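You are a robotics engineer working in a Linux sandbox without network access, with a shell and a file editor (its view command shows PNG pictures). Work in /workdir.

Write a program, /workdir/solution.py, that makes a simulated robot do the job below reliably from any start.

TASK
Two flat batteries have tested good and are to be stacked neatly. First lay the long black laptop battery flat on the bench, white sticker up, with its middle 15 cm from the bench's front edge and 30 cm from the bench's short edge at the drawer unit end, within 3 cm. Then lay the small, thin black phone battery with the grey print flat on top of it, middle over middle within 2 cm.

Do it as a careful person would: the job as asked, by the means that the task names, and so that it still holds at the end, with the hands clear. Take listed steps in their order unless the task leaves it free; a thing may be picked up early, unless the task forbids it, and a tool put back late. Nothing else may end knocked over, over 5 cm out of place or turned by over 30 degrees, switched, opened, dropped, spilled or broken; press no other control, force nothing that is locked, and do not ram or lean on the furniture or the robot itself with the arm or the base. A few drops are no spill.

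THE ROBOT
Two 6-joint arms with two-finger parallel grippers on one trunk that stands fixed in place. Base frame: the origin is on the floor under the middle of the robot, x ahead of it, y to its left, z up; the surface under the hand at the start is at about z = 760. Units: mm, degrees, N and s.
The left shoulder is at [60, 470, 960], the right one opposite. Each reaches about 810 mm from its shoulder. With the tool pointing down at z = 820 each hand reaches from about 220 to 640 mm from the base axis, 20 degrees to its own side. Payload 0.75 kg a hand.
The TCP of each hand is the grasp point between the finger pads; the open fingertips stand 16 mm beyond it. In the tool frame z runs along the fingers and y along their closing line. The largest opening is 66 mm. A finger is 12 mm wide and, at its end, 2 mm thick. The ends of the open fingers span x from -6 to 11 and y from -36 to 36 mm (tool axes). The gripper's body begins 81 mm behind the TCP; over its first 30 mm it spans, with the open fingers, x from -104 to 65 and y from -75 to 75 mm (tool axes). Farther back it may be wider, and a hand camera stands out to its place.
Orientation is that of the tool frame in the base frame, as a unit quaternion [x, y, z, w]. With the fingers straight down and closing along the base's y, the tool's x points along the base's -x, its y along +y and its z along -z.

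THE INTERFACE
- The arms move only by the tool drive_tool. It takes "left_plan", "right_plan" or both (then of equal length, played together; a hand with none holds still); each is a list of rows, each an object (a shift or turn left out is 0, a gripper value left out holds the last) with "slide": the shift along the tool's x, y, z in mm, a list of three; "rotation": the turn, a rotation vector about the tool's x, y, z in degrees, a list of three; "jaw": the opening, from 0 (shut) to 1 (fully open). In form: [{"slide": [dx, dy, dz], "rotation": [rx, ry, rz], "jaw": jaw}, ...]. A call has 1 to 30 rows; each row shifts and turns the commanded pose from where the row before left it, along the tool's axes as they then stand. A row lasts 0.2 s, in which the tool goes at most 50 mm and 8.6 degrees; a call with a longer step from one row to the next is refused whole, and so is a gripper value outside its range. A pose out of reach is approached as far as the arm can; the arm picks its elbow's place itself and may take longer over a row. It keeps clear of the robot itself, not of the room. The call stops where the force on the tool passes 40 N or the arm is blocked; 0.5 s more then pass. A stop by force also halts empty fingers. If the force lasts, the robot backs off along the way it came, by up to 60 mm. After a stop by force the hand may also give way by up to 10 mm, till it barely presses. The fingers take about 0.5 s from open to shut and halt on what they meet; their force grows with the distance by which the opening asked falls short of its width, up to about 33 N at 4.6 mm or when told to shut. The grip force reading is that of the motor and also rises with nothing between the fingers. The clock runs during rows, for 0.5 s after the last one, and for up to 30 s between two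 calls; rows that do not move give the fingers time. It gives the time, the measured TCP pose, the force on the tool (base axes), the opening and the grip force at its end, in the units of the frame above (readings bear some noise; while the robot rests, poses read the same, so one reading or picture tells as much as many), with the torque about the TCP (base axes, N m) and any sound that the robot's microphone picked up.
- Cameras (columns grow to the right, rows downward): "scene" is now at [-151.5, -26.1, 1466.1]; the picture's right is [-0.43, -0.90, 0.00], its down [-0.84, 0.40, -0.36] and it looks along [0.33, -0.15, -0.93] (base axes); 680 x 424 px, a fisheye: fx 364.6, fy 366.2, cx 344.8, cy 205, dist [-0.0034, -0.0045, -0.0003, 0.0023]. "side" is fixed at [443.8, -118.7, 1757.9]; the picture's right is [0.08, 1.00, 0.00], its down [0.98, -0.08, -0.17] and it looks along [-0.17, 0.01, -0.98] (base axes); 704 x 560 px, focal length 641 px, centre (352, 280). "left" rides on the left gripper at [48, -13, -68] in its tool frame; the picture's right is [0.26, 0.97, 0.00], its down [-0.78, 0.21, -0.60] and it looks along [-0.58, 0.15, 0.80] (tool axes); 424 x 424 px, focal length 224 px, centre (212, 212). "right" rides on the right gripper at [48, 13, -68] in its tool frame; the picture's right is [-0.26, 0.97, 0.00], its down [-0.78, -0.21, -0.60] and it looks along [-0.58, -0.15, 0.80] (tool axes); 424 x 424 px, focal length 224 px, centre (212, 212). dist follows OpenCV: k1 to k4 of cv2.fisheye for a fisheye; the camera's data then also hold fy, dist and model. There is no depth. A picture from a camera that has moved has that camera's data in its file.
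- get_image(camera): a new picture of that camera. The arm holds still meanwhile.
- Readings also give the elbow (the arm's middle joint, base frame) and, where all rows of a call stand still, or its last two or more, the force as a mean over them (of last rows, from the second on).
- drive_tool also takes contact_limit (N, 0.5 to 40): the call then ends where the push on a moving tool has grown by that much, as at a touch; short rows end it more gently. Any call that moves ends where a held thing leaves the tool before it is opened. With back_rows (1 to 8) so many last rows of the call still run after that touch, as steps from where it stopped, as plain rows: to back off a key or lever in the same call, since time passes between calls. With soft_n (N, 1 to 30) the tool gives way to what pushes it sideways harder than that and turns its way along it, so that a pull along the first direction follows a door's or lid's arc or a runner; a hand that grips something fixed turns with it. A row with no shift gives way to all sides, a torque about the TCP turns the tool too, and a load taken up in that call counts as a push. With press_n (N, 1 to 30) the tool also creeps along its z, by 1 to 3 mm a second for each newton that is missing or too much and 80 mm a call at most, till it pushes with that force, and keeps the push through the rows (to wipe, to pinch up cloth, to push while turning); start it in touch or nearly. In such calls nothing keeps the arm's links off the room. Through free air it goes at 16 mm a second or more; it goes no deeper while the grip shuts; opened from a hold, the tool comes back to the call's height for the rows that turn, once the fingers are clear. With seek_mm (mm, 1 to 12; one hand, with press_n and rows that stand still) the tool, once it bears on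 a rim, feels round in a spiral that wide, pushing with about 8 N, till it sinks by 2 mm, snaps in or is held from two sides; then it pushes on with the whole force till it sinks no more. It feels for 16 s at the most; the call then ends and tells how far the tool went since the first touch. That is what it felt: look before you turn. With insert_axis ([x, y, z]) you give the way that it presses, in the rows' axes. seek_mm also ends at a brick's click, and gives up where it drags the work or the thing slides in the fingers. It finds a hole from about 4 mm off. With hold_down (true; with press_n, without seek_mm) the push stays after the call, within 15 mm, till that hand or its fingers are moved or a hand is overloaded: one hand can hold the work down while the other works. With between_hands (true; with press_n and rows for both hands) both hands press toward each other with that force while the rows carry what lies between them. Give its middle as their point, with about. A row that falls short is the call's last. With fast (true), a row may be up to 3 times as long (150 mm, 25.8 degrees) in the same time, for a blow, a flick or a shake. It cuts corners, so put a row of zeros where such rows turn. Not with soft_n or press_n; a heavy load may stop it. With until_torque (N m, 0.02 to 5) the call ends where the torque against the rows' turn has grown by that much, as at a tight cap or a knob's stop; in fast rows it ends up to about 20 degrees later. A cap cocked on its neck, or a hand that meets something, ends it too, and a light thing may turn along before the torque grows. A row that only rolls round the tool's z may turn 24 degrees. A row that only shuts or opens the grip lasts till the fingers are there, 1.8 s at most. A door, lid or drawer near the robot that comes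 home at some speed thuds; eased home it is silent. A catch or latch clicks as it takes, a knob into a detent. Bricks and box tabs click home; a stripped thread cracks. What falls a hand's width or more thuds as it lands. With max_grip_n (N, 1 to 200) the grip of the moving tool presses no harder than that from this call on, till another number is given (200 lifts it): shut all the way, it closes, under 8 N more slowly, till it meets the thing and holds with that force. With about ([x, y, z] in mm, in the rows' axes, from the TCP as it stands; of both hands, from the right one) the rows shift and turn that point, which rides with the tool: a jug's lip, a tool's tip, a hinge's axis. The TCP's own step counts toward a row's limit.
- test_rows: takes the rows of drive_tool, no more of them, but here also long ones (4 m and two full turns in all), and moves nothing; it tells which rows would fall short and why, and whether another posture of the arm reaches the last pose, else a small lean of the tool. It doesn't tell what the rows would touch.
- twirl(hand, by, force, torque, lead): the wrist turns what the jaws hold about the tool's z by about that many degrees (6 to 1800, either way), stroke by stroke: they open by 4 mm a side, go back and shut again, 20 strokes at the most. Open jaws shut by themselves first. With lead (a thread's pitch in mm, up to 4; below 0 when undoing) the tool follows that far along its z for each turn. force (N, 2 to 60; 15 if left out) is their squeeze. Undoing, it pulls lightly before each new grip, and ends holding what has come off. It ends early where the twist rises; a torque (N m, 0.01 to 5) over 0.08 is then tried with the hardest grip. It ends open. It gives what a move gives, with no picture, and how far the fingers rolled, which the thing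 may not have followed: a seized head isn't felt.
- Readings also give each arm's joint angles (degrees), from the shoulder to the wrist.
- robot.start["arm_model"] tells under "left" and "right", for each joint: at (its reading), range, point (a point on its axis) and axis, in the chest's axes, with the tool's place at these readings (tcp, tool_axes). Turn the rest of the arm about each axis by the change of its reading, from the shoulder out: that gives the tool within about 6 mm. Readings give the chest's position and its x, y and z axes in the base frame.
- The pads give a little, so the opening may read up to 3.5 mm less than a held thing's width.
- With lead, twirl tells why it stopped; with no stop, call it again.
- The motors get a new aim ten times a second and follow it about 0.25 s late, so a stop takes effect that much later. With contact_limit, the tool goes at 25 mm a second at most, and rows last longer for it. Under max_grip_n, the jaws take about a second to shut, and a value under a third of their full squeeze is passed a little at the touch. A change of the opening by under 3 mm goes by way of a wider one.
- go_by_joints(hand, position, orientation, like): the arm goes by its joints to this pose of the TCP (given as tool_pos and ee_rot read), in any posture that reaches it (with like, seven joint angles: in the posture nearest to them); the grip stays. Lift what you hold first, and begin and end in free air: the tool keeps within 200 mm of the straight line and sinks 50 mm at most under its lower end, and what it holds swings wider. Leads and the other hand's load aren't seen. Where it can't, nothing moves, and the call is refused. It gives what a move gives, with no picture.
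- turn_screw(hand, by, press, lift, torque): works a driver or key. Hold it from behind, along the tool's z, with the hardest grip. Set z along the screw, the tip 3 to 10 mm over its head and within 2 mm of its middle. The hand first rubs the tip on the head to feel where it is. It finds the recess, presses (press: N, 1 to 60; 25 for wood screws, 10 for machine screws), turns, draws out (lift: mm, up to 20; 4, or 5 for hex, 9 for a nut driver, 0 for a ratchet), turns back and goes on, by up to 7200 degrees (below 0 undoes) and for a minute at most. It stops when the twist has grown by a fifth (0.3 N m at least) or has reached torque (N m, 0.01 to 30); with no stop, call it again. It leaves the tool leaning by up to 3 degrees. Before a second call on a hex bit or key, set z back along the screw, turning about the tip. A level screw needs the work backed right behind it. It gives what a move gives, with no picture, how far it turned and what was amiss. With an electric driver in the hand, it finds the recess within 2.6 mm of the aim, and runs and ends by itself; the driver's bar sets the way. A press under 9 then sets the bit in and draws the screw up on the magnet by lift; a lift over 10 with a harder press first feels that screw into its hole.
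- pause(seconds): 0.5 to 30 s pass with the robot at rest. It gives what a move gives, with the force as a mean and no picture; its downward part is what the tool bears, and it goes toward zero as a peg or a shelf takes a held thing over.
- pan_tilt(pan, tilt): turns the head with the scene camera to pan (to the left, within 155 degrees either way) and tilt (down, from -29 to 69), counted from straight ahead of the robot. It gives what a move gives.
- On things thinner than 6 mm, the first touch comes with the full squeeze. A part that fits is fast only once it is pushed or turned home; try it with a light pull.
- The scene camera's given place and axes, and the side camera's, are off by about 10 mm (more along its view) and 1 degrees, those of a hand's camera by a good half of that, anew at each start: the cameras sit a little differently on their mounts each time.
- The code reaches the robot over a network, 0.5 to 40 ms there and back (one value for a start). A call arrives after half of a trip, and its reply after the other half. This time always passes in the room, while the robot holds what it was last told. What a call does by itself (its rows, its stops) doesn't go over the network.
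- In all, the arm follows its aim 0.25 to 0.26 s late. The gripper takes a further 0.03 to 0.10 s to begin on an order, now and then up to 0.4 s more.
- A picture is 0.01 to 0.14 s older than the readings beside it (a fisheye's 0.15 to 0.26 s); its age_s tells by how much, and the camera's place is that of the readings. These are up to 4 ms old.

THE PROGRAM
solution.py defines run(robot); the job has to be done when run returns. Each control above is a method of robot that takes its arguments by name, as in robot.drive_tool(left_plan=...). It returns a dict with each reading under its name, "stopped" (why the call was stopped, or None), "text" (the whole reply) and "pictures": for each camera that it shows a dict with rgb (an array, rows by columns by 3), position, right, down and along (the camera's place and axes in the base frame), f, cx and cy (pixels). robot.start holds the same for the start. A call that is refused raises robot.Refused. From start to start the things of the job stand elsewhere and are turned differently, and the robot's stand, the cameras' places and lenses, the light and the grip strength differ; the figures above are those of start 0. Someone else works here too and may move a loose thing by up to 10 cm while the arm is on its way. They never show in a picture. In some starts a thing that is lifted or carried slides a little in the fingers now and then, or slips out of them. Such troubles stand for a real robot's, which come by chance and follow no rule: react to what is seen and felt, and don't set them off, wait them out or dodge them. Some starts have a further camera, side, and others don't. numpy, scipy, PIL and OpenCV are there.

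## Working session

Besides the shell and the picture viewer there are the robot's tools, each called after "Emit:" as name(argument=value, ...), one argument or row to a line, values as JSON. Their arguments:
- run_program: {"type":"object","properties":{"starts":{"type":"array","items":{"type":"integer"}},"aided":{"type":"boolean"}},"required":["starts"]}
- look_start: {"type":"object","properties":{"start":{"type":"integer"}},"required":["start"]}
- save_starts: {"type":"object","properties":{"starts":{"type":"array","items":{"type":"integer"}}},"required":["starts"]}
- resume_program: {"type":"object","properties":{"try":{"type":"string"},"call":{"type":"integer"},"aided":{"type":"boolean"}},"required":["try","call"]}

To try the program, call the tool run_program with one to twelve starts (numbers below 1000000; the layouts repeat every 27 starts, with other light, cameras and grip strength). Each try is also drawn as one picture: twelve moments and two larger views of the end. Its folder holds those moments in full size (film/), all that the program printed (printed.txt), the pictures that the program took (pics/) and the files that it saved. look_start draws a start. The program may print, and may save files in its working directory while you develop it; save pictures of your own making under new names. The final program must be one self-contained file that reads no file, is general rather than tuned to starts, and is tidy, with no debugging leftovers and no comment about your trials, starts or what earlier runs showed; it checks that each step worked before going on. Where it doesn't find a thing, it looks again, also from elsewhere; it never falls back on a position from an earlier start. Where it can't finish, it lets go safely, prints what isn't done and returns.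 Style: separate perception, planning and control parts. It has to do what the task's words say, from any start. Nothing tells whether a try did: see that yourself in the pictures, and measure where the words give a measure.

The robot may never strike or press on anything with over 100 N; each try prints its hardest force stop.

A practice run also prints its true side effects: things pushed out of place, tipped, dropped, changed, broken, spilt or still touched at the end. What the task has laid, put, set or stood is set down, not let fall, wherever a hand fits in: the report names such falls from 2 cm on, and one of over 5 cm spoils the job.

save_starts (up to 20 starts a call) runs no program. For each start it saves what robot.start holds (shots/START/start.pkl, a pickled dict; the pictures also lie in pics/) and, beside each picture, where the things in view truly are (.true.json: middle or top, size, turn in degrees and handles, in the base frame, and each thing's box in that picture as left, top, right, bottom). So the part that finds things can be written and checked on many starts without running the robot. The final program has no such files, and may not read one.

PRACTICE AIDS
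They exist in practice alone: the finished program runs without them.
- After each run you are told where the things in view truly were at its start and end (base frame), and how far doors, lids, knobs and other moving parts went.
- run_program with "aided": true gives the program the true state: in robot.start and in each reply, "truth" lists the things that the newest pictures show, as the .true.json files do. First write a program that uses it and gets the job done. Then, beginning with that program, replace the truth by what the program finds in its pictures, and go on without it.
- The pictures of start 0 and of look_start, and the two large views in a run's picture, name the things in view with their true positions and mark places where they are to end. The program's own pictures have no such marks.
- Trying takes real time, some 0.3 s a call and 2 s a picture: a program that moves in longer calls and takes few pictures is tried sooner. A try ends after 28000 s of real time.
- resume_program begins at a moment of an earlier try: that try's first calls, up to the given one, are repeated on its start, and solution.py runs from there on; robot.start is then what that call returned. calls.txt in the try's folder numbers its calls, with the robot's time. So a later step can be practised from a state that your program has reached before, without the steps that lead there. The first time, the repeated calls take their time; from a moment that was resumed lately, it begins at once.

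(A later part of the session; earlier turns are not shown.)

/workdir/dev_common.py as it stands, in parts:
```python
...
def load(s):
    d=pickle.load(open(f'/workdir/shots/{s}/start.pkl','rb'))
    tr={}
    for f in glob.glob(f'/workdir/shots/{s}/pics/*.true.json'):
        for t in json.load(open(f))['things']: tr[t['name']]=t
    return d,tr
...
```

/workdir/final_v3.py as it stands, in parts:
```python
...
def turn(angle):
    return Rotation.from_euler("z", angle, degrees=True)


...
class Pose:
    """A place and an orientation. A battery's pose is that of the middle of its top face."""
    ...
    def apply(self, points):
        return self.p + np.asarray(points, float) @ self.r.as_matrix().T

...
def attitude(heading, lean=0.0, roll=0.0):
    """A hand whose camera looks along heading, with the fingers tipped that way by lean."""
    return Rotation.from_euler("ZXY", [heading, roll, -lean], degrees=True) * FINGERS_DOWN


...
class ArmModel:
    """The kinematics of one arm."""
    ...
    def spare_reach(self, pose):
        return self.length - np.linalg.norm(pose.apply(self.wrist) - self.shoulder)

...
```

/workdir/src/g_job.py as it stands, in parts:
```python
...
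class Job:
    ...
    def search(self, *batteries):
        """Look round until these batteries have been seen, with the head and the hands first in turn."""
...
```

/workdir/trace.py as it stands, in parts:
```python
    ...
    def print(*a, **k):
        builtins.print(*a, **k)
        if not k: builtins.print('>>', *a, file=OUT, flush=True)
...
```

Emit:
run_program(
  starts=[3009,3011,3012,3015,3017,3018,3019,3020,3021,3022,3023,3024],
  aided=false,
)

```text
start 3009: the program ran to its end; ended at 408 s after 238 calls; force stops 0; side effects: none; picture: runs/023_start3009/film.png
truly, at the start (base frame, mm): laptop battery middle [477.0, -106.0, 768.0], turned -90.0 degrees; bench end top [400.0, -40.0, 760.0], turned -90.0 degrees; phone battery middle [283.0, 178.0, 762.0], turned 38.0 degrees; first network plug middle [417.0, 180.0, 765.0], turned -90.0 degrees; print key middle [617.0, -290.0, 831.0], slid to -0.0 (shut 0.0, open 2.0); second network plug middle [417.0, 140.0, 765.0], turned -90.0 degrees; blue memory bundle middle [506.0, 261.0, 785.0], turned -114.0 degrees; red test probe middle [569.0, -15.0, 765.0], turned -93.0 degrees; blue patch lead middle [477.0, 123.0, 763.0]; green memory bundle middle [520.0, 285.0, 770.0], turned -126.0 degrees; label printer middle [655.0, -262.0, 802.0], turned -90.0 degrees; black test probe middle [595.0, -20.0, 765.0], turned -93.0 degrees; cable test key middle [562.0, 256.0, 785.0], slid to -0.0 (shut 0.0, open 2.0); clear memory tray middle [523.0, 283.0, 768.0], turned -126.0 degrees; red test lead middle [588.0, 204.0, 788.0]; computer mouse middle [499.0, 372.0, 774.0], turned -102.0 degrees
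truly, at the end (base frame, mm): laptop battery middle [353.0, -15.0, 768.0], turned -92.0 degrees; bench end top [400.0, -40.0, 760.0], turned -90.0 degrees; phone battery middle [353.0, -18.0, 778.0], turned 89.0 degrees; monitor panel middle [747.0, 507.0, 950.0], turned to -0.0 degrees (shut 0.0, open 15.0)
truly, parts that move: print key slides from 0 (shut) to 2 (open) mm: -0 at the start, -0 to -0 on the way, -0 at the end; cable test key slides from 0 (shut) to 2 (open) mm: -0 at the start, -0 to -0 on the way, -0 at the end; computer power button slides from 0 (shut) to 2 (open) mm: -0 at the start, -0 to -0 on the way, -0 at the end; monitor panel turns from 0 (shut) to 15 (open) degrees: -0 at the start, -0 to -0 on the way, -0 at the end; meter dial turns from -60 (shut) to 60 (open) degrees: -60 at the start, -60 to -60 on the way, -60 at the end; mouse main button slides from 0 (shut) to 1 (open) mm: -0 at the start, -0 to -0 on the way, -0 at the end; second network plug latch slides from 0 (shut) to 1 (open) mm: -0 at the start, -0 to -0 on the way, -0 at the end; mouse menu button slides from 0 (shut) to 1 (open) mm: -0 at the start, -0 to -0 on the way, -0 at the end
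Setback: the laptop battery was not where it had been seen.
Setback: the laptop battery slipped out of the fingers.
Setback: the laptop battery slipped out of the fingers.
Setback: the laptop battery slipped out of the fingers.
Done: the laptop battery lies 152 mm from the front edge and 302 mm from the short edge, with the phone battery 1 mm off its middle.

start 3011: the program ran to its end; ended at 273 s after 165 calls; force stops 0; side effects: none; picture: runs/023_start3011/film.png
truly, at the start (base frame, mm): laptop battery middle [467.0, -88.0, 768.0], turned -90.0 degrees; bench end top [400.0, -40.0, 760.0], turned -90.0 degrees; phone battery middle [309.0, 180.0, 762.0], turned -131.0 degrees; print key middle [617.0, -290.0, 831.0], slid to -0.0 (shut 0.0, open 2.0); first network plug middle [417.0, 180.0, 765.0], turned -90.0 degrees; second network plug middle [417.0, 140.0, 765.0], turned -90.0 degrees; red test probe middle [569.0, -15.0, 765.0], turned -93.0 degrees; label printer middle [655.0, -262.0, 802.0], turned -90.0 degrees; black test probe middle [595.0, -20.0, 765.0], turned -93.0 degrees; blue patch lead middle [477.0, 123.0, 763.0]; blue memory bundle middle [506.0, 261.0, 785.0], turned -114.0 degrees; green memory bundle middle [520.0, 285.0, 770.0], turned -126.0 degrees; clear memory tray middle [523.0, 283.0, 768.0], turned -126.0 degrees; black test lead middle [625.0, 38.0, 774.0]; cable test key middle [562.0, 256.0, 785.0], slid to -0.0 (shut 0.0, open 2.0); computer power button middle [728.0, -185.0, 796.0], slid to -0.0 (shut 0.0, open 2.0)
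truly, at the end (base frame, mm): laptop battery middle [352.0, -17.0, 768.0], turned -92.0 degrees; bench end top [400.0, -40.0, 760.0], turned -90.0 degrees; phone battery middle [353.0, -20.0, 778.0], turned -92.0 degrees; monitor panel middle [747.0, 507.0, 950.0], turned to -0.0 degrees (shut 0.0, open 15.0)
truly, parts that move: print key slides from 0 (shut) to 2 (open) mm: -0 at the start, -0 to -0 on the way, -0 at the end; cable test key slides from 0 (shut) to 2 (open) mm: -0 at the start, -0 to -0 on the way, -0 at the end; computer power button slides from 0 (shut) to 2 (open) mm: -0 at the start, -0 to -0 on the way, -0 at the end; monitor panel turns from 0 (shut) to 15 (open) degrees: -0 at the start, -0 to -0 on the way, -0 at the end; meter dial turns from -60 (shut) to 60 (open) degrees: -60 at the start, -60 to -60 on the way, -60 at the end; mouse main button slides from 0 (shut) to 1 (open) mm: -0 at the start, -0 to -0 on the way, -0 at the end; first network plug latch slides from 0 (shut) to 1 (open) mm: -0 at the start, -0 to -0 on the way, -0 at the end; second network plug latch slides from 0 (shut) to 1 (open) mm: -0 at the start, -0 to -0 on the way, -0 at the end
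Setback: the laptop battery slipped out of the fingers.
Done: the laptop battery lies 150 mm from the front edge and 300 mm from the short edge, with the phone battery 3 mm off its middle.

start 3012: the program ran to its end; ended at 233 s after 143 calls; force stops 0; side effects: none; picture: runs/023_start3012/film.png
truly, at the start (base frame, mm): laptop battery middle [483.0, -200.0, 768.0], turned -90.0 degrees; bench end top [400.0, -140.0, 760.0], turned -90.0 degrees; phone battery middle [292.0, 112.0, 762.0], turned -83.0 degrees; first network plug middle [417.0, 80.0, 765.0], turned -90.0 degrees; second network plug latch middle [409.0, 40.0, 770.0], slid to -0.0 (shut 0.0, open 1.0); second network plug middle [417.0, 40.0, 765.0], turned -90.0 degrees; blue memory bundle middle [506.0, 162.0, 785.0], turned -114.0 degrees; blue patch lead middle [477.0, 23.0, 763.0]; green memory bundle middle [520.0, 185.0, 770.0], turned -126.0 degrees; cable test key middle [562.0, 156.0, 785.0], slid to -0.0 (shut 0.0, open 2.0); clear memory tray middle [522.0, 183.0, 768.0], turned -126.0 degrees; red test lead middle [587.0, 104.0, 788.0]; meter dial middle [604.0, 38.0, 800.0], turned to -60.0 degrees (shut -60.0, open 60.0); black banana plug middle [596.0, -7.0, 795.0], turned -166.0 degrees; cable tester middle [586.0, 163.0, 772.0], turned -136.0 degrees; multimeter middle [602.0, 44.0, 778.0], turned -166.0 degrees
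truly, at the end (base frame, mm): laptop battery middle [355.0, -113.0, 768.0], turned -88.0 degrees; bench end top [400.0, -140.0, 760.0], turned -90.0 degrees; phone battery middle [355.0, -114.0, 778.0], turned -88.0 degrees; monitor panel middle [746.0, 407.0, 950.0], turned to -0.0 degrees (shut 0.0, open 15.0); ashtray collar middle [670.0, 439.0, 847.0], turned -102.0 degrees
truly, parts that move: second network plug latch slides from 0 (shut) to 1 (open) mm: -0 at the start, -0 to -0 on the way, -0 at the end; cable test key slides from 0 (shut) to 2 (open) mm: -0 at the start, -0 to -0 on the way, -0 at the end; meter dial turns from -60 (shut) to 60 (open) degrees: -60 at the start, -60 to -60 on the way, -60 at the end; print key slides from 0 (shut) to 2 (open) mm: -0 at the start, -0 to -0 on the way, -0 at the end; monitor panel turns from 0 (shut) to 15 (open) degrees: -0 at the start, -0 to -0 on the way, -0 at the end; computer power button slides from 0 (shut) to 2 (open) mm: -0 at the start, -0 to -0 on the way, -0 at the end; mouse main button slides from 0 (shut) to 1 (open) mm: -0 at the start, -0 to -0 on the way, -0 at the end; mouse menu button slides from 0 (shut) to 1 (open) mm: -0 at the start, -0 to -0 on the way, -0 at the end
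Setback: the laptop battery was not where it had been seen.
Done: the laptop battery lies 155 mm from the front edge and 305 mm from the short edge, with the phone battery 2 mm off its middle.

start 3015: the program ran to its end; ended at 265 s after 157 calls; force stops 1, the hardest at 40 N; side effects: none; picture: runs/023_start3015/film.png
truly, at the start (base frame, mm): laptop battery middle [461.0, -88.0, 768.0], turned -90.0 degrees; bench end top [400.0, -40.0, 760.0], turned -90.0 degrees; phone battery middle [309.0, 157.0, 762.0], turned 74.0 degrees; second network plug middle [417.0, 140.0, 765.0], turned -90.0 degrees; first network plug middle [417.0, 180.0, 765.0], turned -90.0 degrees; print key middle [617.0, -290.0, 831.0], slid to -0.0 (shut 0.0, open 2.0); red test probe middle [569.0, -15.0, 765.0], turned -93.0 degrees; blue patch lead middle [477.0, 123.0, 763.0]; black test probe middle [595.0, -20.0, 765.0], turned -93.0 degrees; blue memory bundle middle [506.0, 262.0, 785.0], turned -114.0 degrees; label printer middle [655.0, -262.0, 802.0], turned -90.0 degrees; black test lead middle [625.0, 38.0, 774.0]; black banana plug middle [596.0, 93.0, 795.0], turned -166.0 degrees; green memory bundle middle [520.0, 285.0, 770.0], turned -126.0 degrees; clear memory tray middle [522.0, 283.0, 768.0], turned -126.0 degrees; cable test key middle [562.0, 256.0, 785.0], slid to -0.0 (shut 0.0, open 2.0)
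truly, at the end (base frame, mm): laptop battery middle [355.0, -25.0, 768.0], turned -93.0 degrees; bench end top [400.0, -40.0, 760.0], turned -90.0 degrees; phone battery middle [356.0, -28.0, 778.0], turned 87.0 degrees; monitor panel middle [746.0, 507.0, 950.0], turned to -0.0 degrees (shut 0.0, open 15.0)
truly, parts that move: print key slides from 0 (shut) to 2 (open) mm: -0 at the start, -0 to -0 on the way, -0 at the end; cable test key slides from 0 (shut) to 2 (open) mm: -0 at the start, -0 to -0 on the way, -0 at the end; computer power button slides from 0 (shut) to 2 (open) mm: -0 at the start, -0 to -0 on the way, -0 at the end; monitor panel turns from 0 (shut) to 15 (open) degrees: -0 at the start, -0 to -0 on the way, -0 at the end; meter dial turns from -60 (shut) to 60 (open) degrees: -60 at the start, -60 to -60 on the way, -60 at the end; first network plug latch slides from 0 (shut) to 1 (open) mm: -0 at the start, -0 to -0 on the way, -0 at the end; second network plug latch slides from 0 (shut) to 1 (open) mm: -0 at the start, -0 to -0 on the way, -0 at the end
Setback: the laptop battery slipped out of the fingers.
Done: the laptop battery lies 152 mm from the front edge and 292 mm from the short edge, with the phone battery 1 mm off its middle.

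start 3017: the program ran to its end; ended at 894 s after 391 calls; force stops 0; side effects: none; picture: runs/023_start3017/film.png
truly, at the start (base frame, mm): laptop battery middle [552.0, -196.0, 768.0], turned -135.0 degrees; bench end top [537.0, -99.0, 760.0], turned -135.0 degrees; phone battery middle [612.0, 143.0, 762.0], turned -178.0 degrees; print key middle [514.0, -429.0, 831.0], slid to -0.0 (shut 0.0, open 2.0); second network plug middle [677.0, 16.0, 765.0], turned -135.0 degrees; label printer middle [561.0, -436.0, 802.0], turned -135.0 degrees; first network plug middle [705.0, 45.0, 765.0], turned -135.0 degrees; red test probe middle [675.0, -201.0, 765.0], turned -138.0 degrees; black test probe middle [690.0, -223.0, 765.0], turned -138.0 degrees; blue patch lead middle [707.0, -38.0, 763.0]; computer power button middle [667.0, -434.0, 796.0], slid to -0.0 (shut 0.0, open 2.0); black test lead middle [752.0, -203.0, 774.0]; black banana plug middle [771.0, -144.0, 795.0], turned 149.0 degrees
truly, at the end (base frame, mm): laptop battery middle [522.0, -47.0, 768.0], turned -133.0 degrees; bench end top [537.0, -99.0, 760.0], turned -135.0 degrees; phone battery middle [688.0, 98.0, 762.0], turned -177.0 degrees; print key middle [514.0, -429.0, 831.0], slid to -0.0 (shut 0.0, open 2.0)
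truly, parts that move: print key slides from 0 (shut) to 2 (open) mm: -0 at the start, -0 to -0 on the way, -0 at the end; computer power button slides from 0 (shut) to 2 (open) mm: -0 at the start, -0 to -0 on the way, -0 at the end; meter dial turns from -60 (shut) to 60 (open) degrees: -60 at the start, -60 to -60 on the way, -60 at the end; top drawer slides from 0 (shut) to 400 (open) mm: 0 at the start, 0 to 0 on the way, 0 at the end; cable test key slides from 0 (shut) to 2 (open) mm: -0 at the start, -0 to -0 on the way, -0 at the end; second network plug latch slides from 0 (shut) to 1 (open) mm: -0 at the start, -0 to -0 on the way, -0 at the end; mouse main button slides from 0 (shut) to 1 (open) mm: -0 at the start, -0 to -0 on the way, -0 at the end; mouse wheel turns from 0 (shut) to 360 (open) degrees: 0 at the start, 0 to 0 on the way, 0 at the end
ery and also reach its place.
Setback: no hand can grip the phone battery and also reach its place.
Setback: no hand can grip the phone battery and also reach its place.
Setback: no hand can grip the phone battery and also reach its place.
Setback: no hand can grip the phone battery and also reach its place.
Setback: no hand can grip the phone battery and also reach its place.
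Setback: no hand can grip the phone battery and also reach its place.
Setback: no hand can grip the phone battery and also reach its place.
Setback: no hand can grip the phone battery and also reach its place.
Setback: no hand can grip the phone battery and also reach its place.
Setback: no hand can grip the phone battery and also reach its place.
Setback: no hand can grip the phone battery and also reach its place.
Setback: no hand can grip the phone battery and also reach its place.
Setback: no hand can grip the phone battery and also reach its place.
Setback: no hand can grip the phone battery and also reach its place.
Setback: no hand can grip the phone battery and also reach its place.
Setback: no hand can grip the phone battery and also reach its place.
Setback: no hand can grip the phone battery and also reach its place.
Setback: no hand can grip the phone battery and also reach its place.
Setback: no hand can grip the phone battery and also reach its place.
Setback: no hand can grip the phone battery and also reach its place.
Setback: no hand can grip the phone battery and also reach its place.
Setback: no hand can grip the phone battery and also reach its place.
Setback: no hand can grip the phone battery and also reach its place.
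Setback: no hand can grip the phone battery and also reach its place.
Setback: no hand can grip the phone battery and also reach its place.
Setback: no hand can grip the phone battery and also reach its place.
Setback: no hand can grip the phone battery and also reach its place.
Setback: no hand can grip the phone battery and also reach its place.
Setback: no hand can grip the phone battery and also reach its place.
Setback: no hand can grip the phone battery and also reach its place.
Setback: no hand can grip the phone battery and also reach its place.
Setback: no hand can grip the phone battery and also reach its place.
Setback: no hand can grip the phone battery and also reach its place.
Setback: no hand can grip the phone battery and also reach its place.
Not done: the laptop battery is at its place, but the phone battery is not on its middle.

start 3018: the program ran to its end; ended at 325 s after 198 calls; force stops 0; side effects: none; picture: runs/023_start3018/film.png
truly, at the start (base frame, mm): laptop battery middle [563.0, -174.0, 768.0], turned -135.0 degrees; bench end top [537.0, -99.0, 760.0], turned -135.0 degrees; phone battery middle [630.0, 110.0, 762.0], turned 1.0 degrees; print key middle [514.0, -429.0, 831.0], slid to -0.0 (shut 0.0, open 2.0); label printer middle [561.0, -436.0, 802.0], turned -135.0 degrees; red test probe middle [675.0, -201.0, 765.0], turned -138.0 degrees; black test probe middle [690.0, -223.0, 765.0], turned -138.0 degrees; computer power button middle [667.0, -434.0, 796.0], slid to -0.0 (shut 0.0, open 2.0); blue patch lead middle [707.0, -38.0, 763.0]; second network plug middle [677.0, 16.0, 765.0], turned -135.0 degrees; black test lead middle [752.0, -203.0, 774.0]
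truly, at the end (base frame, mm): laptop battery middle [512.0, -50.0, 768.0], turned -135.0 degrees; bench end top [537.0, -99.0, 760.0], turned -135.0 degrees; phone battery middle [512.0, -53.0, 778.0], turned -44.0 degrees; print key middle [514.0, -429.0, 831.0], slid to -0.0 (shut 0.0, open 2.0)
truly, parts that move: print key slides from 0 (shut) to 2 (open) mm: -0 at the start, -0 to -0 on the way, -0 at the end; computer power button slides from 0 (shut) to 2 (open) mm: -0 at the start, -0 to -0 on the way, -0 at the end; meter dial turns from -60 (shut) to 60 (open) degrees: -60 at the start, -60 to -60 on the way, -60 at the end; top drawer slides from 0 (shut) to 400 (open) mm: 0 at the start, 0 to 0 on the way, 0 at the end; cable test key slides from 0 (shut) to 2 (open) mm: -0 at the start, -0 to -0 on the way, -0 at the end; second network plug latch slides from 0 (shut) to 1 (open) mm: -0 at the start, -0 to -0 on the way, -0 at the end; mouse main button slides from 0 (shut) to 1 (open) mm: -0 at the start, -0 to -0 on the way, -0 at the end
Setback: the laptop battery was not where it had been seen.
Done: the laptop battery lies 148 mm from the front edge and 295 mm from the short edge, with the phone battery 3 mm off its middle.

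start 3019: the program ran to its end; ended at 218 s after 136 calls; force stops 0; side effects: none; picture: runs/023_start3019/film.png
truly, at the start (base frame, mm): laptop battery middle [578.0, -192.0, 768.0], turned -135.0 degrees; bench end top [537.0, -99.0, 760.0], turned -135.0 degrees; phone battery middle [626.0, 113.0, 762.0], turned -33.0 degrees; print key middle [514.0, -429.0, 831.0], slid to -0.0 (shut 0.0, open 2.0); label printer middle [561.0, -436.0, 802.0], turned -135.0 degrees; red test probe middle [675.0, -201.0, 765.0], turned -138.0 degrees; black test probe middle [690.0, -223.0, 765.0], turned -138.0 degrees; second network plug middle [677.0, 16.0, 765.0], turned -135.0 degrees; computer power button middle [667.0, -434.0, 796.0], slid to -0.0 (shut 0.0, open 2.0); first network plug middle [705.0, 45.0, 765.0], turned -135.0 degrees; blue patch lead middle [707.0, -38.0, 763.0]; black test lead middle [752.0, -203.0, 774.0]; black banana plug middle [771.0, -143.0, 795.0], turned 149.0 degrees
truly, at the end (base frame, mm): laptop battery middle [513.0, -51.0, 768.0], turned -135.0 degrees; bench end top [537.0, -99.0, 760.0], turned -135.0 degrees; phone battery middle [514.0, -53.0, 778.0], turned -44.0 degrees; print key middle [514.0, -429.0, 831.0], slid to -0.0 (shut 0.0, open 2.0)
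truly, parts that move: print key slides from 0 (shut) to 2 (open) mm: -0 at the start, -0 to -0 on the way, -0 at the end; computer power button slides from 0 (shut) to 2 (open) mm: -0 at the start, -0 to -0 on the way, -0 at the end; meter dial turns from -60 (shut) to 60 (open) degrees: -60 at the start, -60 to -60 on the way, -60 at the end; top drawer slides from 0 (shut) to 400 (open) mm: 0 at the start, 0 to 0 on the way, 0 at the end; cable test key slides from 0 (shut) to 2 (open) mm: -0 at the start, -0 to -0 on the way, -0 at the end; second network plug latch slides from 0 (shut) to 1 (open) mm: -0 at the start, -0 to -0 on the way, -0 at the end; mouse main button slides from 0 (shut) to 1 (open) mm: -0 at the start, -0 to -0 on the way, -0 at the end
Done: the laptop battery lies 150 mm from the front edge and 292 mm from the short edge, with the phone battery 3 mm off its middle.

start 3020: the program ran to its end; ended at 377 s after 207 calls; force stops 0; side effects: none; picture: runs/023_start3020/film.png
truly, at the start (base frame, mm): laptop battery middle [576.0, -199.0, 768.0], turned -135.0 degrees; bench end top [537.0, -99.0, 760.0], turned -135.0 degrees; phone battery middle [632.0, 126.0, 762.0], turned 41.0 degrees; print key middle [514.0, -429.0, 831.0], slid to -0.0 (shut 0.0, open 2.0); second network plug middle [677.0, 16.0, 765.0], turned -135.0 degrees; label printer middle [561.0, -436.0, 802.0], turned -135.0 degrees; first network plug middle [705.0, 45.0, 765.0], turned -135.0 degrees; blue patch lead middle [707.0, -38.0, 763.0]; red test probe middle [675.0, -201.0, 765.0], turned -138.0 degrees; black test probe middle [690.0, -223.0, 765.0], turned -138.0 degrees; computer power button middle [667.0, -434.0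, 796.0], slid to -0.0 (shut 0.0, open 2.0)
truly, at the end (base frame, mm): laptop battery middle [520.0, -46.0, 768.0], turned -137.0 degrees; bench end top [537.0, -99.0, 760.0], turned -135.0 degrees; phone battery middle [520.0, -54.0, 778.0], turned 46.0 degrees; print key middle [514.0, -429.0, 831.0], slid to -0.0 (shut 0.0, open 2.0)
truly, parts that move: print key slides from 0 (shut) to 2 (open) mm: -0 at the start, -0 to -0 on the way, -0 at the end; computer power button slides from 0 (shut) to 2 (open) mm: -0 at the start, -0 to -0 on the way, -0 at the end; meter dial turns from -60 (shut) to 60 (open) degrees: -60 at the start, -60 to -60 on the way, -60 at the end; top drawer slides from 0 (shut) to 400 (open) mm: 0 at the start, 0 to 0 on the way, 0 at the end; second network plug latch slides from 0 (shut) to 1 (open) mm: -0 at the start, -0 to -0 on the way, -0 at the end; cable test key slides from 0 (shut) to 2 (open) mm: -0 at the start, -0 to -0 on the way, -0 at the end; mouse main button slides from 0 (shut) to 1 (open) mm: -0 at the start, -0 to -0 on the way, -0 at the end; mouse menu button slides from 0 (shut) to 1 (open) mm: -0 at the start, -0 to -0 on the way, -0 at the end
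Setback: the laptop battery slipped out of the fingers.
Setback: the laptop battery was not where it had been seen.
Done: the laptop battery lies 148 mm from the front edge and 303 mm from the short edge, with the phone battery 7 mm off its middle.

start 3021: the program ran to its end; ended at 321 s after 186 calls; force stops 0; side effects: none; picture: runs/023_start3021/film.png
truly, at the start (base frame, mm): laptop battery middle [472.0, -189.0, 768.0], turned -90.0 degrees; bench end top [400.0, -140.0, 760.0], turned -90.0 degrees; phone battery middle [291.0, 114.0, 762.0], turned 97.0 degrees; second network plug middle [417.0, 40.0, 765.0], turned -90.0 degrees; first network plug middle [417.0, 80.0, 765.0], turned -90.0 degrees; blue patch lead middle [477.0, 23.0, 763.0]; blue memory bundle middle [506.0, 162.0, 785.0], turned -114.0 degrees; print key middle [617.0, -390.0, 831.0], slid to -0.0 (shut 0.0, open 2.0); red test probe middle [569.0, -115.0, 765.0], turned -93.0 degrees; green memory bundle middle [520.0, 185.0, 770.0], turned -126.0 degrees; cable test key middle [562.0, 156.0, 785.0], slid to -0.0 (shut 0.0, open 2.0); clear memory tray middle [522.0, 183.0, 768.0], turned -126.0 degrees; meter dial middle [604.0, 38.0, 800.0], turned to -60.0 degrees (shut -60.0, open 60.0); red test lead middle [587.0, 104.0, 788.0]; black banana plug middle [596.0, -7.0, 795.0], turned -166.0 degrees; black test probe middle [595.0, -120.0, 765.0], turned -93.0 degrees
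truly, at the end (base frame, mm): laptop battery middle [357.0, -121.0, 768.0], turned -90.0 degrees; bench end top [400.0, -140.0, 760.0], turned -90.0 degrees; phone battery middle [360.0, -124.0, 778.0], turned 90.0 degrees; monitor panel middle [746.0, 407.0, 950.0], turned to -0.0 degrees (shut 0.0, open 15.0); ashtray collar middle [670.0, 439.0, 847.0], turned -102.0 degrees
truly, parts that move: print key slides from 0 (shut) to 2 (open) mm: -0 at the start, -0 to -0 on the way, -0 at the end; cable test key slides from 0 (shut) to 2 (open) mm: -0 at the start, -0 to -0 on the way, -0 at the end; meter dial turns from -60 (shut) to 60 (open) degrees: -60 at the start, -60 to -60 on the way, -60 at the end; monitor panel turns from 0 (shut) to 15 (open) degrees: -0 at the start, -0 to -0 on the way, -0 at the end; computer power button slides from 0 (shut) to 2 (open) mm: -0 at the start, -0 to -0 on the way, -0 at the end; mouse main button slides from 0 (shut) to 1 (open) mm: -0 at the start, -0 to -0 on the way, -0 at the end; first network plug latch slides from 0 (shut) to 1 (open) mm: -0 at the start, -0 to -0 on the way, -0 at the end; pad enter key slides from 0 (shut) to 3 (open) mm: -0 at the start, -0 to -0 on the way, -0 at the end
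Setback: the laptop battery slipped out of the fingers.
Setback: the laptop battery slipped out of the fingers.
Setback: the phone battery slipped out of the fingers.
Done: the laptop battery lies 158 mm from the front edge and 295 mm from the short edge, with the phone battery 4 mm off its middle.

start 3022: the program ran to its end; ended at 296 s after 179 calls; force stops 0; side effects: none; picture: runs/023_start3022/film.png
truly, at the start (base frame, mm): laptop battery middle [547.0, -186.0, 768.0], turned -135.0 degrees; bench end top [537.0, -99.0, 760.0], turned -135.0 degrees; phone battery middle [630.0, 101.0, 762.0], turned -157.0 degrees; print key middle [514.0, -429.0, 831.0], slid to -0.0 (shut 0.0, open 2.0); label printer middle [561.0, -436.0, 802.0], turned -135.0 degrees; red test probe middle [675.0, -201.0, 765.0], turned -138.0 degrees; black test probe middle [690.0, -223.0, 765.0], turned -138.0 degrees; second network plug middle [677.0, 16.0, 765.0], turned -135.0 degrees; first network plug middle [705.0, 45.0, 765.0], turned -135.0 degrees; computer power button middle [667.0, -434.0, 796.0], slid to -0.0 (shut 0.0, open 2.0); black test lead middle [752.0, -203.0, 774.0]; blue patch lead middle [707.0, -38.0, 763.0]; usb stick middle [752.0, -433.0, 832.0], turned -135.0 degrees
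truly, at the end (base frame, mm): laptop battery middle [516.0, -50.0, 768.0], turned -137.0 degrees; bench end top [537.0, -99.0, 760.0], turned -135.0 degrees; phone battery middle [517.0, -55.0, 778.0], turned -135.0 degrees; print key middle [514.0, -429.0, 831.0], slid to -0.0 (shut 0.0, open 2.0)
truly, parts that move: print key slides from 0 (shut) to 2 (open) mm: -0 at the start, -0 to -0 on the way, -0 at the end; computer power button slides from 0 (shut) to 2 (open) mm: -0 at the start, -0 to -0 on the way, -0 at the end; meter dial turns from -60 (shut) to 60 (open) degrees: -60 at the start, -60 to -60 on the way, -60 at the end; top drawer slides from 0 (shut) to 400 (open) mm: 0 at the start, 0 to 0 on the way, 0 at the end; cable test key slides from 0 (shut) to 2 (open) mm: -0 at the start, -0 to -0 on the way, -0 at the end; second network plug latch slides from 0 (shut) to 1 (open) mm: -0 at the start, -0 to -0 on the way, -0 at the end; mouse main button slides from 0 (shut) to 1 (open) mm: -0 at the start, -0 to -0 on the way, -0 at the end; mouse menu button slides from 0 (shut) to 1 (open) mm: -0 at the start, -0 to -0 on the way, -0 at the end
Setback: the laptop battery was not where it had been seen.
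Setback: the laptop battery slipped out of the fingers.
Done: the laptop battery lies 147 mm from the front edge and 298 mm from the short edge, with the phone battery 5 mm off its middle.

start 3023: the program ran to its end; ended at 204 s after 125 calls; force stops 0; side effects: none; picture: runs/023_start3023/film.png
truly, at the start (base frame, mm): laptop battery middle [569.0, -206.0, 768.0], turned -135.0 degrees; bench end top [537.0, -99.0, 760.0], turned -135.0 degrees; phone battery middle [608.0, 116.0, 762.0], turned -80.0 degrees; print key middle [514.0, -429.0, 831.0], slid to -0.0 (shut 0.0, open 2.0); label printer middle [561.0, -436.0, 802.0], turned -135.0 degrees; second network plug middle [677.0, 16.0, 765.0], turned -135.0 degrees; red test probe middle [675.0, -201.0, 765.0], turned -138.0 degrees; computer power button middle [667.0, -434.0, 796.0], slid to -0.0 (shut 0.0, open 2.0); first network plug middle [705.0, 45.0, 765.0], turned -135.0 degrees; black test probe middle [690.0, -223.0, 765.0], turned -138.0 degrees; blue patch lead middle [707.0, -38.0, 763.0]; black test lead middle [752.0, -203.0, 774.0]; usb stick middle [752.0, -433.0, 832.0], turned -135.0 degrees
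truly, at the end (base frame, mm): laptop battery middle [520.0, -49.0, 768.0], turned -138.0 degrees; bench end top [537.0, -99.0, 760.0], turned -135.0 degrees; phone battery middle [522.0, -54.0, 778.0], turned -135.0 degrees; print key middle [514.0, -429.0, 831.0], slid to -0.0 (shut 0.0, open 2.0)
truly, parts that move: print key slides from 0 (shut) to 2 (open) mm: -0 at the start, -0 to -0 on the way, -0 at the end; computer power button slides from 0 (shut) to 2 (open) mm: -0 at the start, -0 to -0 on the way, -0 at the end; meter dial turns from -60 (shut) to 60 (open) degrees: -60 at the start, -60 to -60 on the way, -60 at the end; top drawer slides from 0 (shut) to 400 (open) mm: 0 at the start, 0 to 0 on the way, 0 at the end; second network plug latch slides from 0 (shut) to 1 (open) mm: -0 at the start, -0 to -0 on the way, -0 at the end; cable test key slides from 0 (shut) to 2 (open) mm: -0 at the start, -0 to -0 on the way, -0 at the end
Done: the laptop battery lies 148 mm from the front edge and 300 mm from the short edge, with the phone battery 6 mm off its middle.

start 3024: the program ran to its end; ended at 264 s after 156 calls; force stops 0; side effects: none; picture: runs/023_start3024/film.png
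truly, at the start (base frame, mm): laptop battery middle [469.0, -196.0, 768.0], turned -90.0 degrees; bench end top [400.0, -140.0, 760.0], turned -90.0 degrees; phone battery middle [284.0, 92.0, 762.0], turned 122.0 degrees; second network plug middle [417.0, 40.0, 765.0], turned -90.0 degrees; first network plug middle [417.0, 80.0, 765.0], turned -90.0 degrees; blue patch lead middle [477.0, 23.0, 763.0]; blue memory bundle middle [506.0, 161.0, 785.0], turned -114.0 degrees; green memory bundle middle [520.0, 185.0, 770.0], turned -126.0 degrees; black banana plug middle [596.0, -7.0, 795.0], turned -166.0 degrees; cable test key middle [562.0, 156.0, 785.0], slid to -0.0 (shut 0.0, open 2.0); meter dial middle [604.0, 38.0, 800.0], turned to -60.0 degrees (shut -60.0, open 60.0); clear memory tray middle [522.0, 183.0, 768.0], turned -126.0 degrees; red test lead middle [588.0, 104.0, 788.0]; print key middle [617.0, -390.0, 831.0], slid to -0.0 (shut 0.0, open 2.0); multimeter middle [602.0, 44.0, 778.0], turned -166.0 degrees; red banana plug middle [631.0, 2.0, 795.0], turned -166.0 degrees
truly, at the end (base frame, mm): laptop battery middle [352.0, -118.0, 768.0], turned -90.0 degrees; bench end top [400.0, -140.0, 760.0], turned -90.0 degrees; phone battery middle [355.0, -118.0, 778.0], turned 89.0 degrees; monitor panel middle [747.0, 407.0, 950.0], turned to -0.0 degrees (shut 0.0, open 15.0)
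truly, parts that move: cable test key slides from 0 (shut) to 2 (open) mm: -0 at the start, -0 to -0 on the way, -0 at the end; meter dial turns from -60 (shut) to 60 (open) degrees: -60 at the start, -60 to -60 on the way, -60 at the end; print key slides from 0 (shut) to 2 (open) mm: -0 at the start, -0 to -0 on the way, -0 at the end; monitor panel turns from 0 (shut) to 15 (open) degrees: -0 at the start, -0 to -0 on the way, -0 at the end; computer power button slides from 0 (shut) to 2 (open) mm: -0 at the start, -0 to -0 on the way, -0 at the end; first network plug latch slides from 0 (shut) to 1 (open) mm: -0 at the start, -0 to -0 on the way, -0 at the end; mouse main button slides from 0 (shut) to 1 (open) mm: -0 at the start, -0 to -0 on the way, -0 at the end; mouse menu button slides from 0 (shut) to 1 (open) mm: -0 at the start, -0 to -0 on the way, -0 at the end
Setback: the laptop battery slipped out of the fingers.
Done: the laptop battery lies 152 mm from the front edge and 300 mm from the short edge, with the phone battery 4 mm off its middle.
```

```bash
cd /workdir && ls runs/022_start3008/pics | grep png | sed 's/.png//;s/_left/L/;s/_right/R/;s/_scene/S/' | tr '\n' ' '
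```

```text
000L 000R 000S 000_side 003L 006L 010R 012R 015S 018R 020R 022R 024R 029R 032R 034R 036R 041R 054R 070R 073R 075R 077R 083L 085L 091L 094L 096L 098L 104L 108L 129R 131R 133R 135R 141L 147R 150R 152R 154R 157R 159R 161R 163R 169L 171L 173L 175L 178L 184L 196R 198R 200R 203R 209L 211L 214L 217L 219L 236R 238R 240R 242R 246L 248L 250L 254R 256R 258R 260R 262R 264R 269R 271R 273R 275R 280R 287R 306R 308R 311R 313R 316R 318R 324R 326R 328R 330R 337R 344R 359R 361R 363R 365R 
```

```bash
cd /workdir && md5sum solution.py final_v3.py && head -5 runs/023_start3017/printed.txt && sort runs/023_start3017/printed.txt | uniq -c && ls runs/023_start3017/pics | grep png | sed 's/.png//;s/_left/L/;s/_right/R/;s/_scene/S/' | head -60 | tr '\n' ' '
```

```text
a791852930b0c472a4119e7d21cc59cd  solution.py
a791852930b0c472a4119e7d21cc59cd  final_v3.py
Setback: the phone battery was not where it had been seen.
Setback: no hand can grip the phone battery and also reach its place.
Setback: no hand can grip the phone battery and also reach its place.
Setback: no hand can grip the phone battery and also reach its place.
Setback: no hand can grip the phone battery and also reach its place.
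      1 Not done: the laptop battery is at its place, but the phone battery is not on its middle.
     37 Setback: no hand can grip the phone battery and also reach its place.
      1 Setback: the phone battery was not where it had been seen.
000L 000R 000S 000_side 003L 006L 010R 012R 015S 018R 020R 022R 024R 029R 032R 034R 037R 040R 053R 069R 071R 074R 076R 081L 084L 090L 092L 094L 096L 105R 107R 109R 112R 115R 117R 119R 121R 124R 126R 128R 130R 133R 135R 137R 139R 142R 144R 146R 148R 151R 153R 155R 157R 160R 162R 164R 166R 169R 171R 173R 
```

View /workdir/runs/023_start3017/film.png

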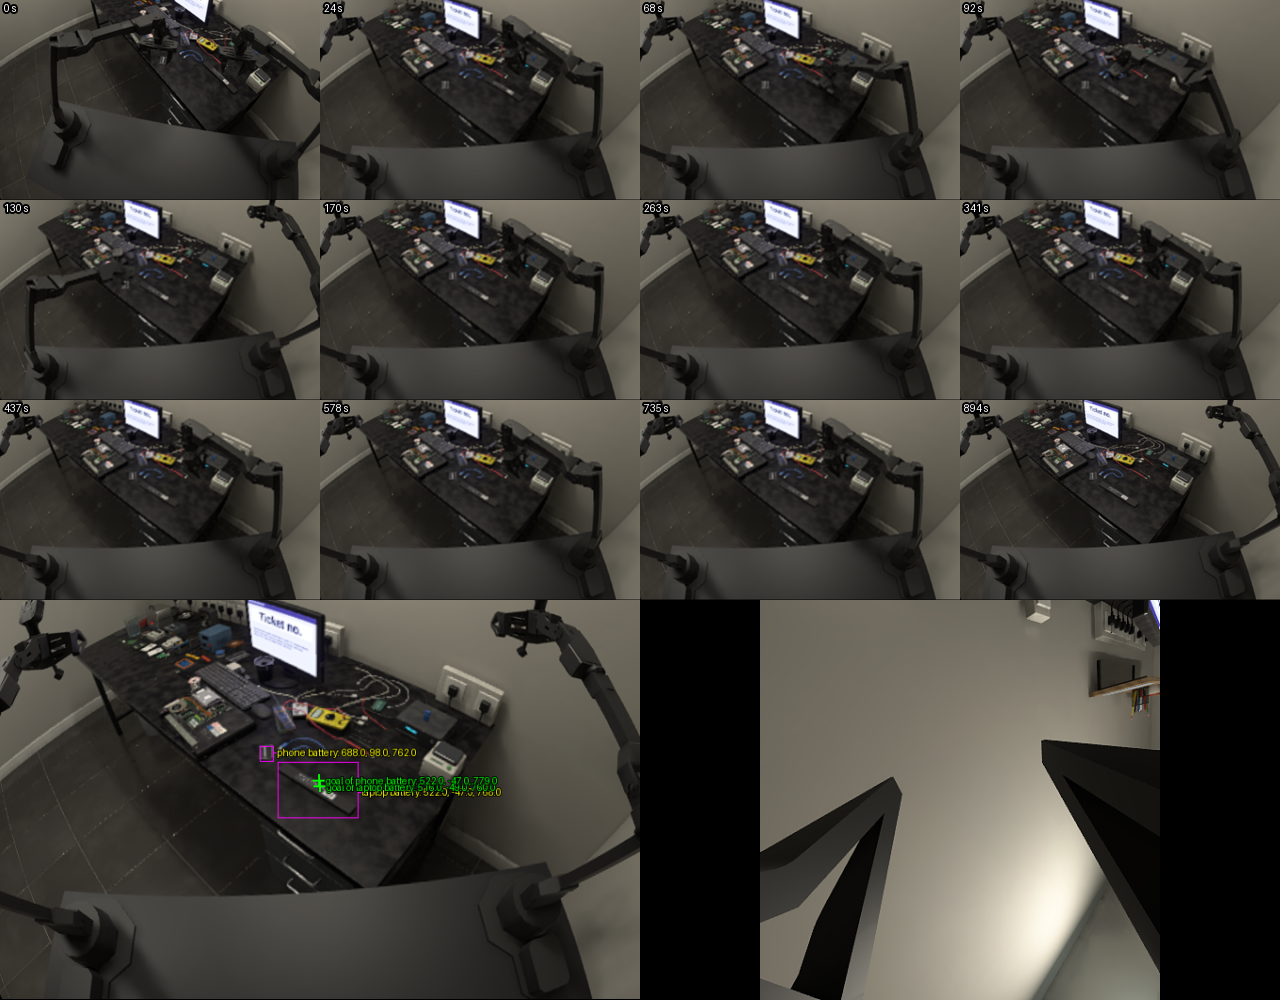

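```bash
cd /workdir && cat > t42.py <<'EOF'
import pickle, gzip, numpy as np
from final_v3 import *
np.set_printoptions(precision=0, suppress=True, linewidth=200)
start,_=pickle.load(gzip.open('runs/018_start1004/rec.pkl.gz'))
M={s:ArmModel(start,s) for s in ('left','right')}
m=M['left']; print(m.shoulder,m.length,m.wrist)
def spare(p,yaw,way,lean,back,skew=0):
    h=yaw+way
    tip=np.r_[p,762.9]+turn(h).apply([-back,0,0])
    return m.spare_reach(Pose(tip,attitude(h+skew,lean)))
def best(p,yaw,lean,backs,skews):
    return max(spare(p,yaw,w,lean,b if w%180==0 else b*15/24,s) for w in (0,90,180,270) for b in backs for s in skews)
opts=[(38,[0],[0]),(38,[20],[0]),(38,[24],[0]),(38,[20],[-15,0,15]),(38,[18],[-25,-12,0,12,25]),(40,[24],[-15,0,15])]
for p in [(688,98),(678,102)]:
    print(p,[round(best(p,-177,*o)) for o in opts])
D=[(629,99,76),(614,123,-30),(632,132,-4),(639,112,166),(618,139,-111),(631,165,59),(609,124,-158),(637,114,28),(612,143,-178),(630,110,1),(626,113,-33),(632,126,41),(630,101,-157),(608,116,-80)]
rng=np.random.default_rng(0); R=[]
for x,y,a in D:
    for _ in range(60):
        r=rng.uniform(50,100); t=rng.uniform(0,2*np.pi); p=np.array([x+r*np.cos(t),y+r*np.sin(t)])
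        if min(np.hypot(*(p-q)) for q in [(677,16),(705,45)])<45: continue
        ya=a+rng.uniform(-10,10)
        R.append([best(p,ya,*o) for o in opts])
R=np.array(R); print(len(R))
for th in (20,10,5,0): print(th,(100*(R>th).mean(0)))
EOF
python t42.py; grep -h "choose_grip.*left" runs/0*/out.txt | grep -o "spare -\?[0-9]* -\?[0-9]*" | sort -k2 -n | head -5
```

```text
[ 60. 470. 960.] 605.8743985450272 [  -4.    0. -216.]
(688, 98) [-20, -5, -2, 13, 19, 22]
(678, 102) [-10, 5, 8, 24, 29, 32]
757
20 [75. 83. 84. 90. 93. 95.]
10 [81. 88. 89. 96. 97. 98.]
5 [83. 90. 92. 98. 98. 98.]
0 [87. 93. 94. 98. 99. 99.]
spare 24 33
spare 25 37
spare 31 39
spare 33 39
spare 37 39
```

```bash
cd /workdir && python - <<'EOF'
# mover displacements seen in traced runs: jumps of the true position between consecutive looks while nothing was held
import glob,re,numpy as np
for f in sorted(glob.glob('runs/*/out.txt')):
    last={}
    for line in open(f):
        if re.search(r'set_jaws . 0 ',line): last={}
        m=re.search(r'observe (laptop|phone).*T\[([-\d.]+), ([-\d.]+), [-\d.]+\] y(-?\d+)',line)
        items=[]
        if m: items=[(m[1],)+m.groups()[1:]]
        elif 'measure_scene [' in line:
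            for t in re.findall(r'T\[([-\d.]+), ([-\d.]+), ([-\d.]+)\] y(-?\d+)',line):
                items.append(('laptop' if float(t[2])==768 else 'phone',t[0],t[1],t[3]))
        for n,x,y,a in items:
            v=np.array([float(x),float(y),float(a)])
            if n in last and np.hypot(*(v-last[n])[:2])>20: print(f.split('/')[1],n,last[n],'->',v,round(np.hypot(*(v-last[n])[:2])))
            last[n]=v
EOF
```

```text
010_start13 laptop [ 525.  -52. -136.] -> [ 434.  -10. -137.] 100
011_start11 laptop [ 485. -108.  -90.] -> [402. -94. -92.] 84
011_start2 phone [ 355.  133. -107.] -> [ 363.  156. -107.] 24
011_start2 phone [ 363.  156. -107.] -> [ 377.  196. -109.] 42
013_start4 laptop [ 517.  -53. -135.] -> [ 430.  -16. -135.] 95
014_start16 laptop [ 553. -192. -135.] -> [ 505. -243. -135.] 70
014_start19 phone [637. 114.  28.] -> [617. 163.  25.] 53
015_start6 laptop [ 478. -204.  -90.] -> [ 410. -212.  -90.] 68
016_start14 laptop [467. -88. -90.] -> [ 404. -104.  -90.] 65
016_start15 laptop [ 483. -200.  -90.] -> [ 424. -219.  -93.] 62
016_start24 laptop [ 472. -189.  -90.] -> [ 402. -190.  -89.] 70
016_start29 laptop [ 520. -159.  -90.] -> [ 448. -179.  -90.] 75
018_start1008 laptop [ 516.  -47. -140.] -> [ 474.  -11. -140.] 55
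021_start2003 laptop [ 500. -203.  -90.] -> [ 430. -190.  -94.] 71
```

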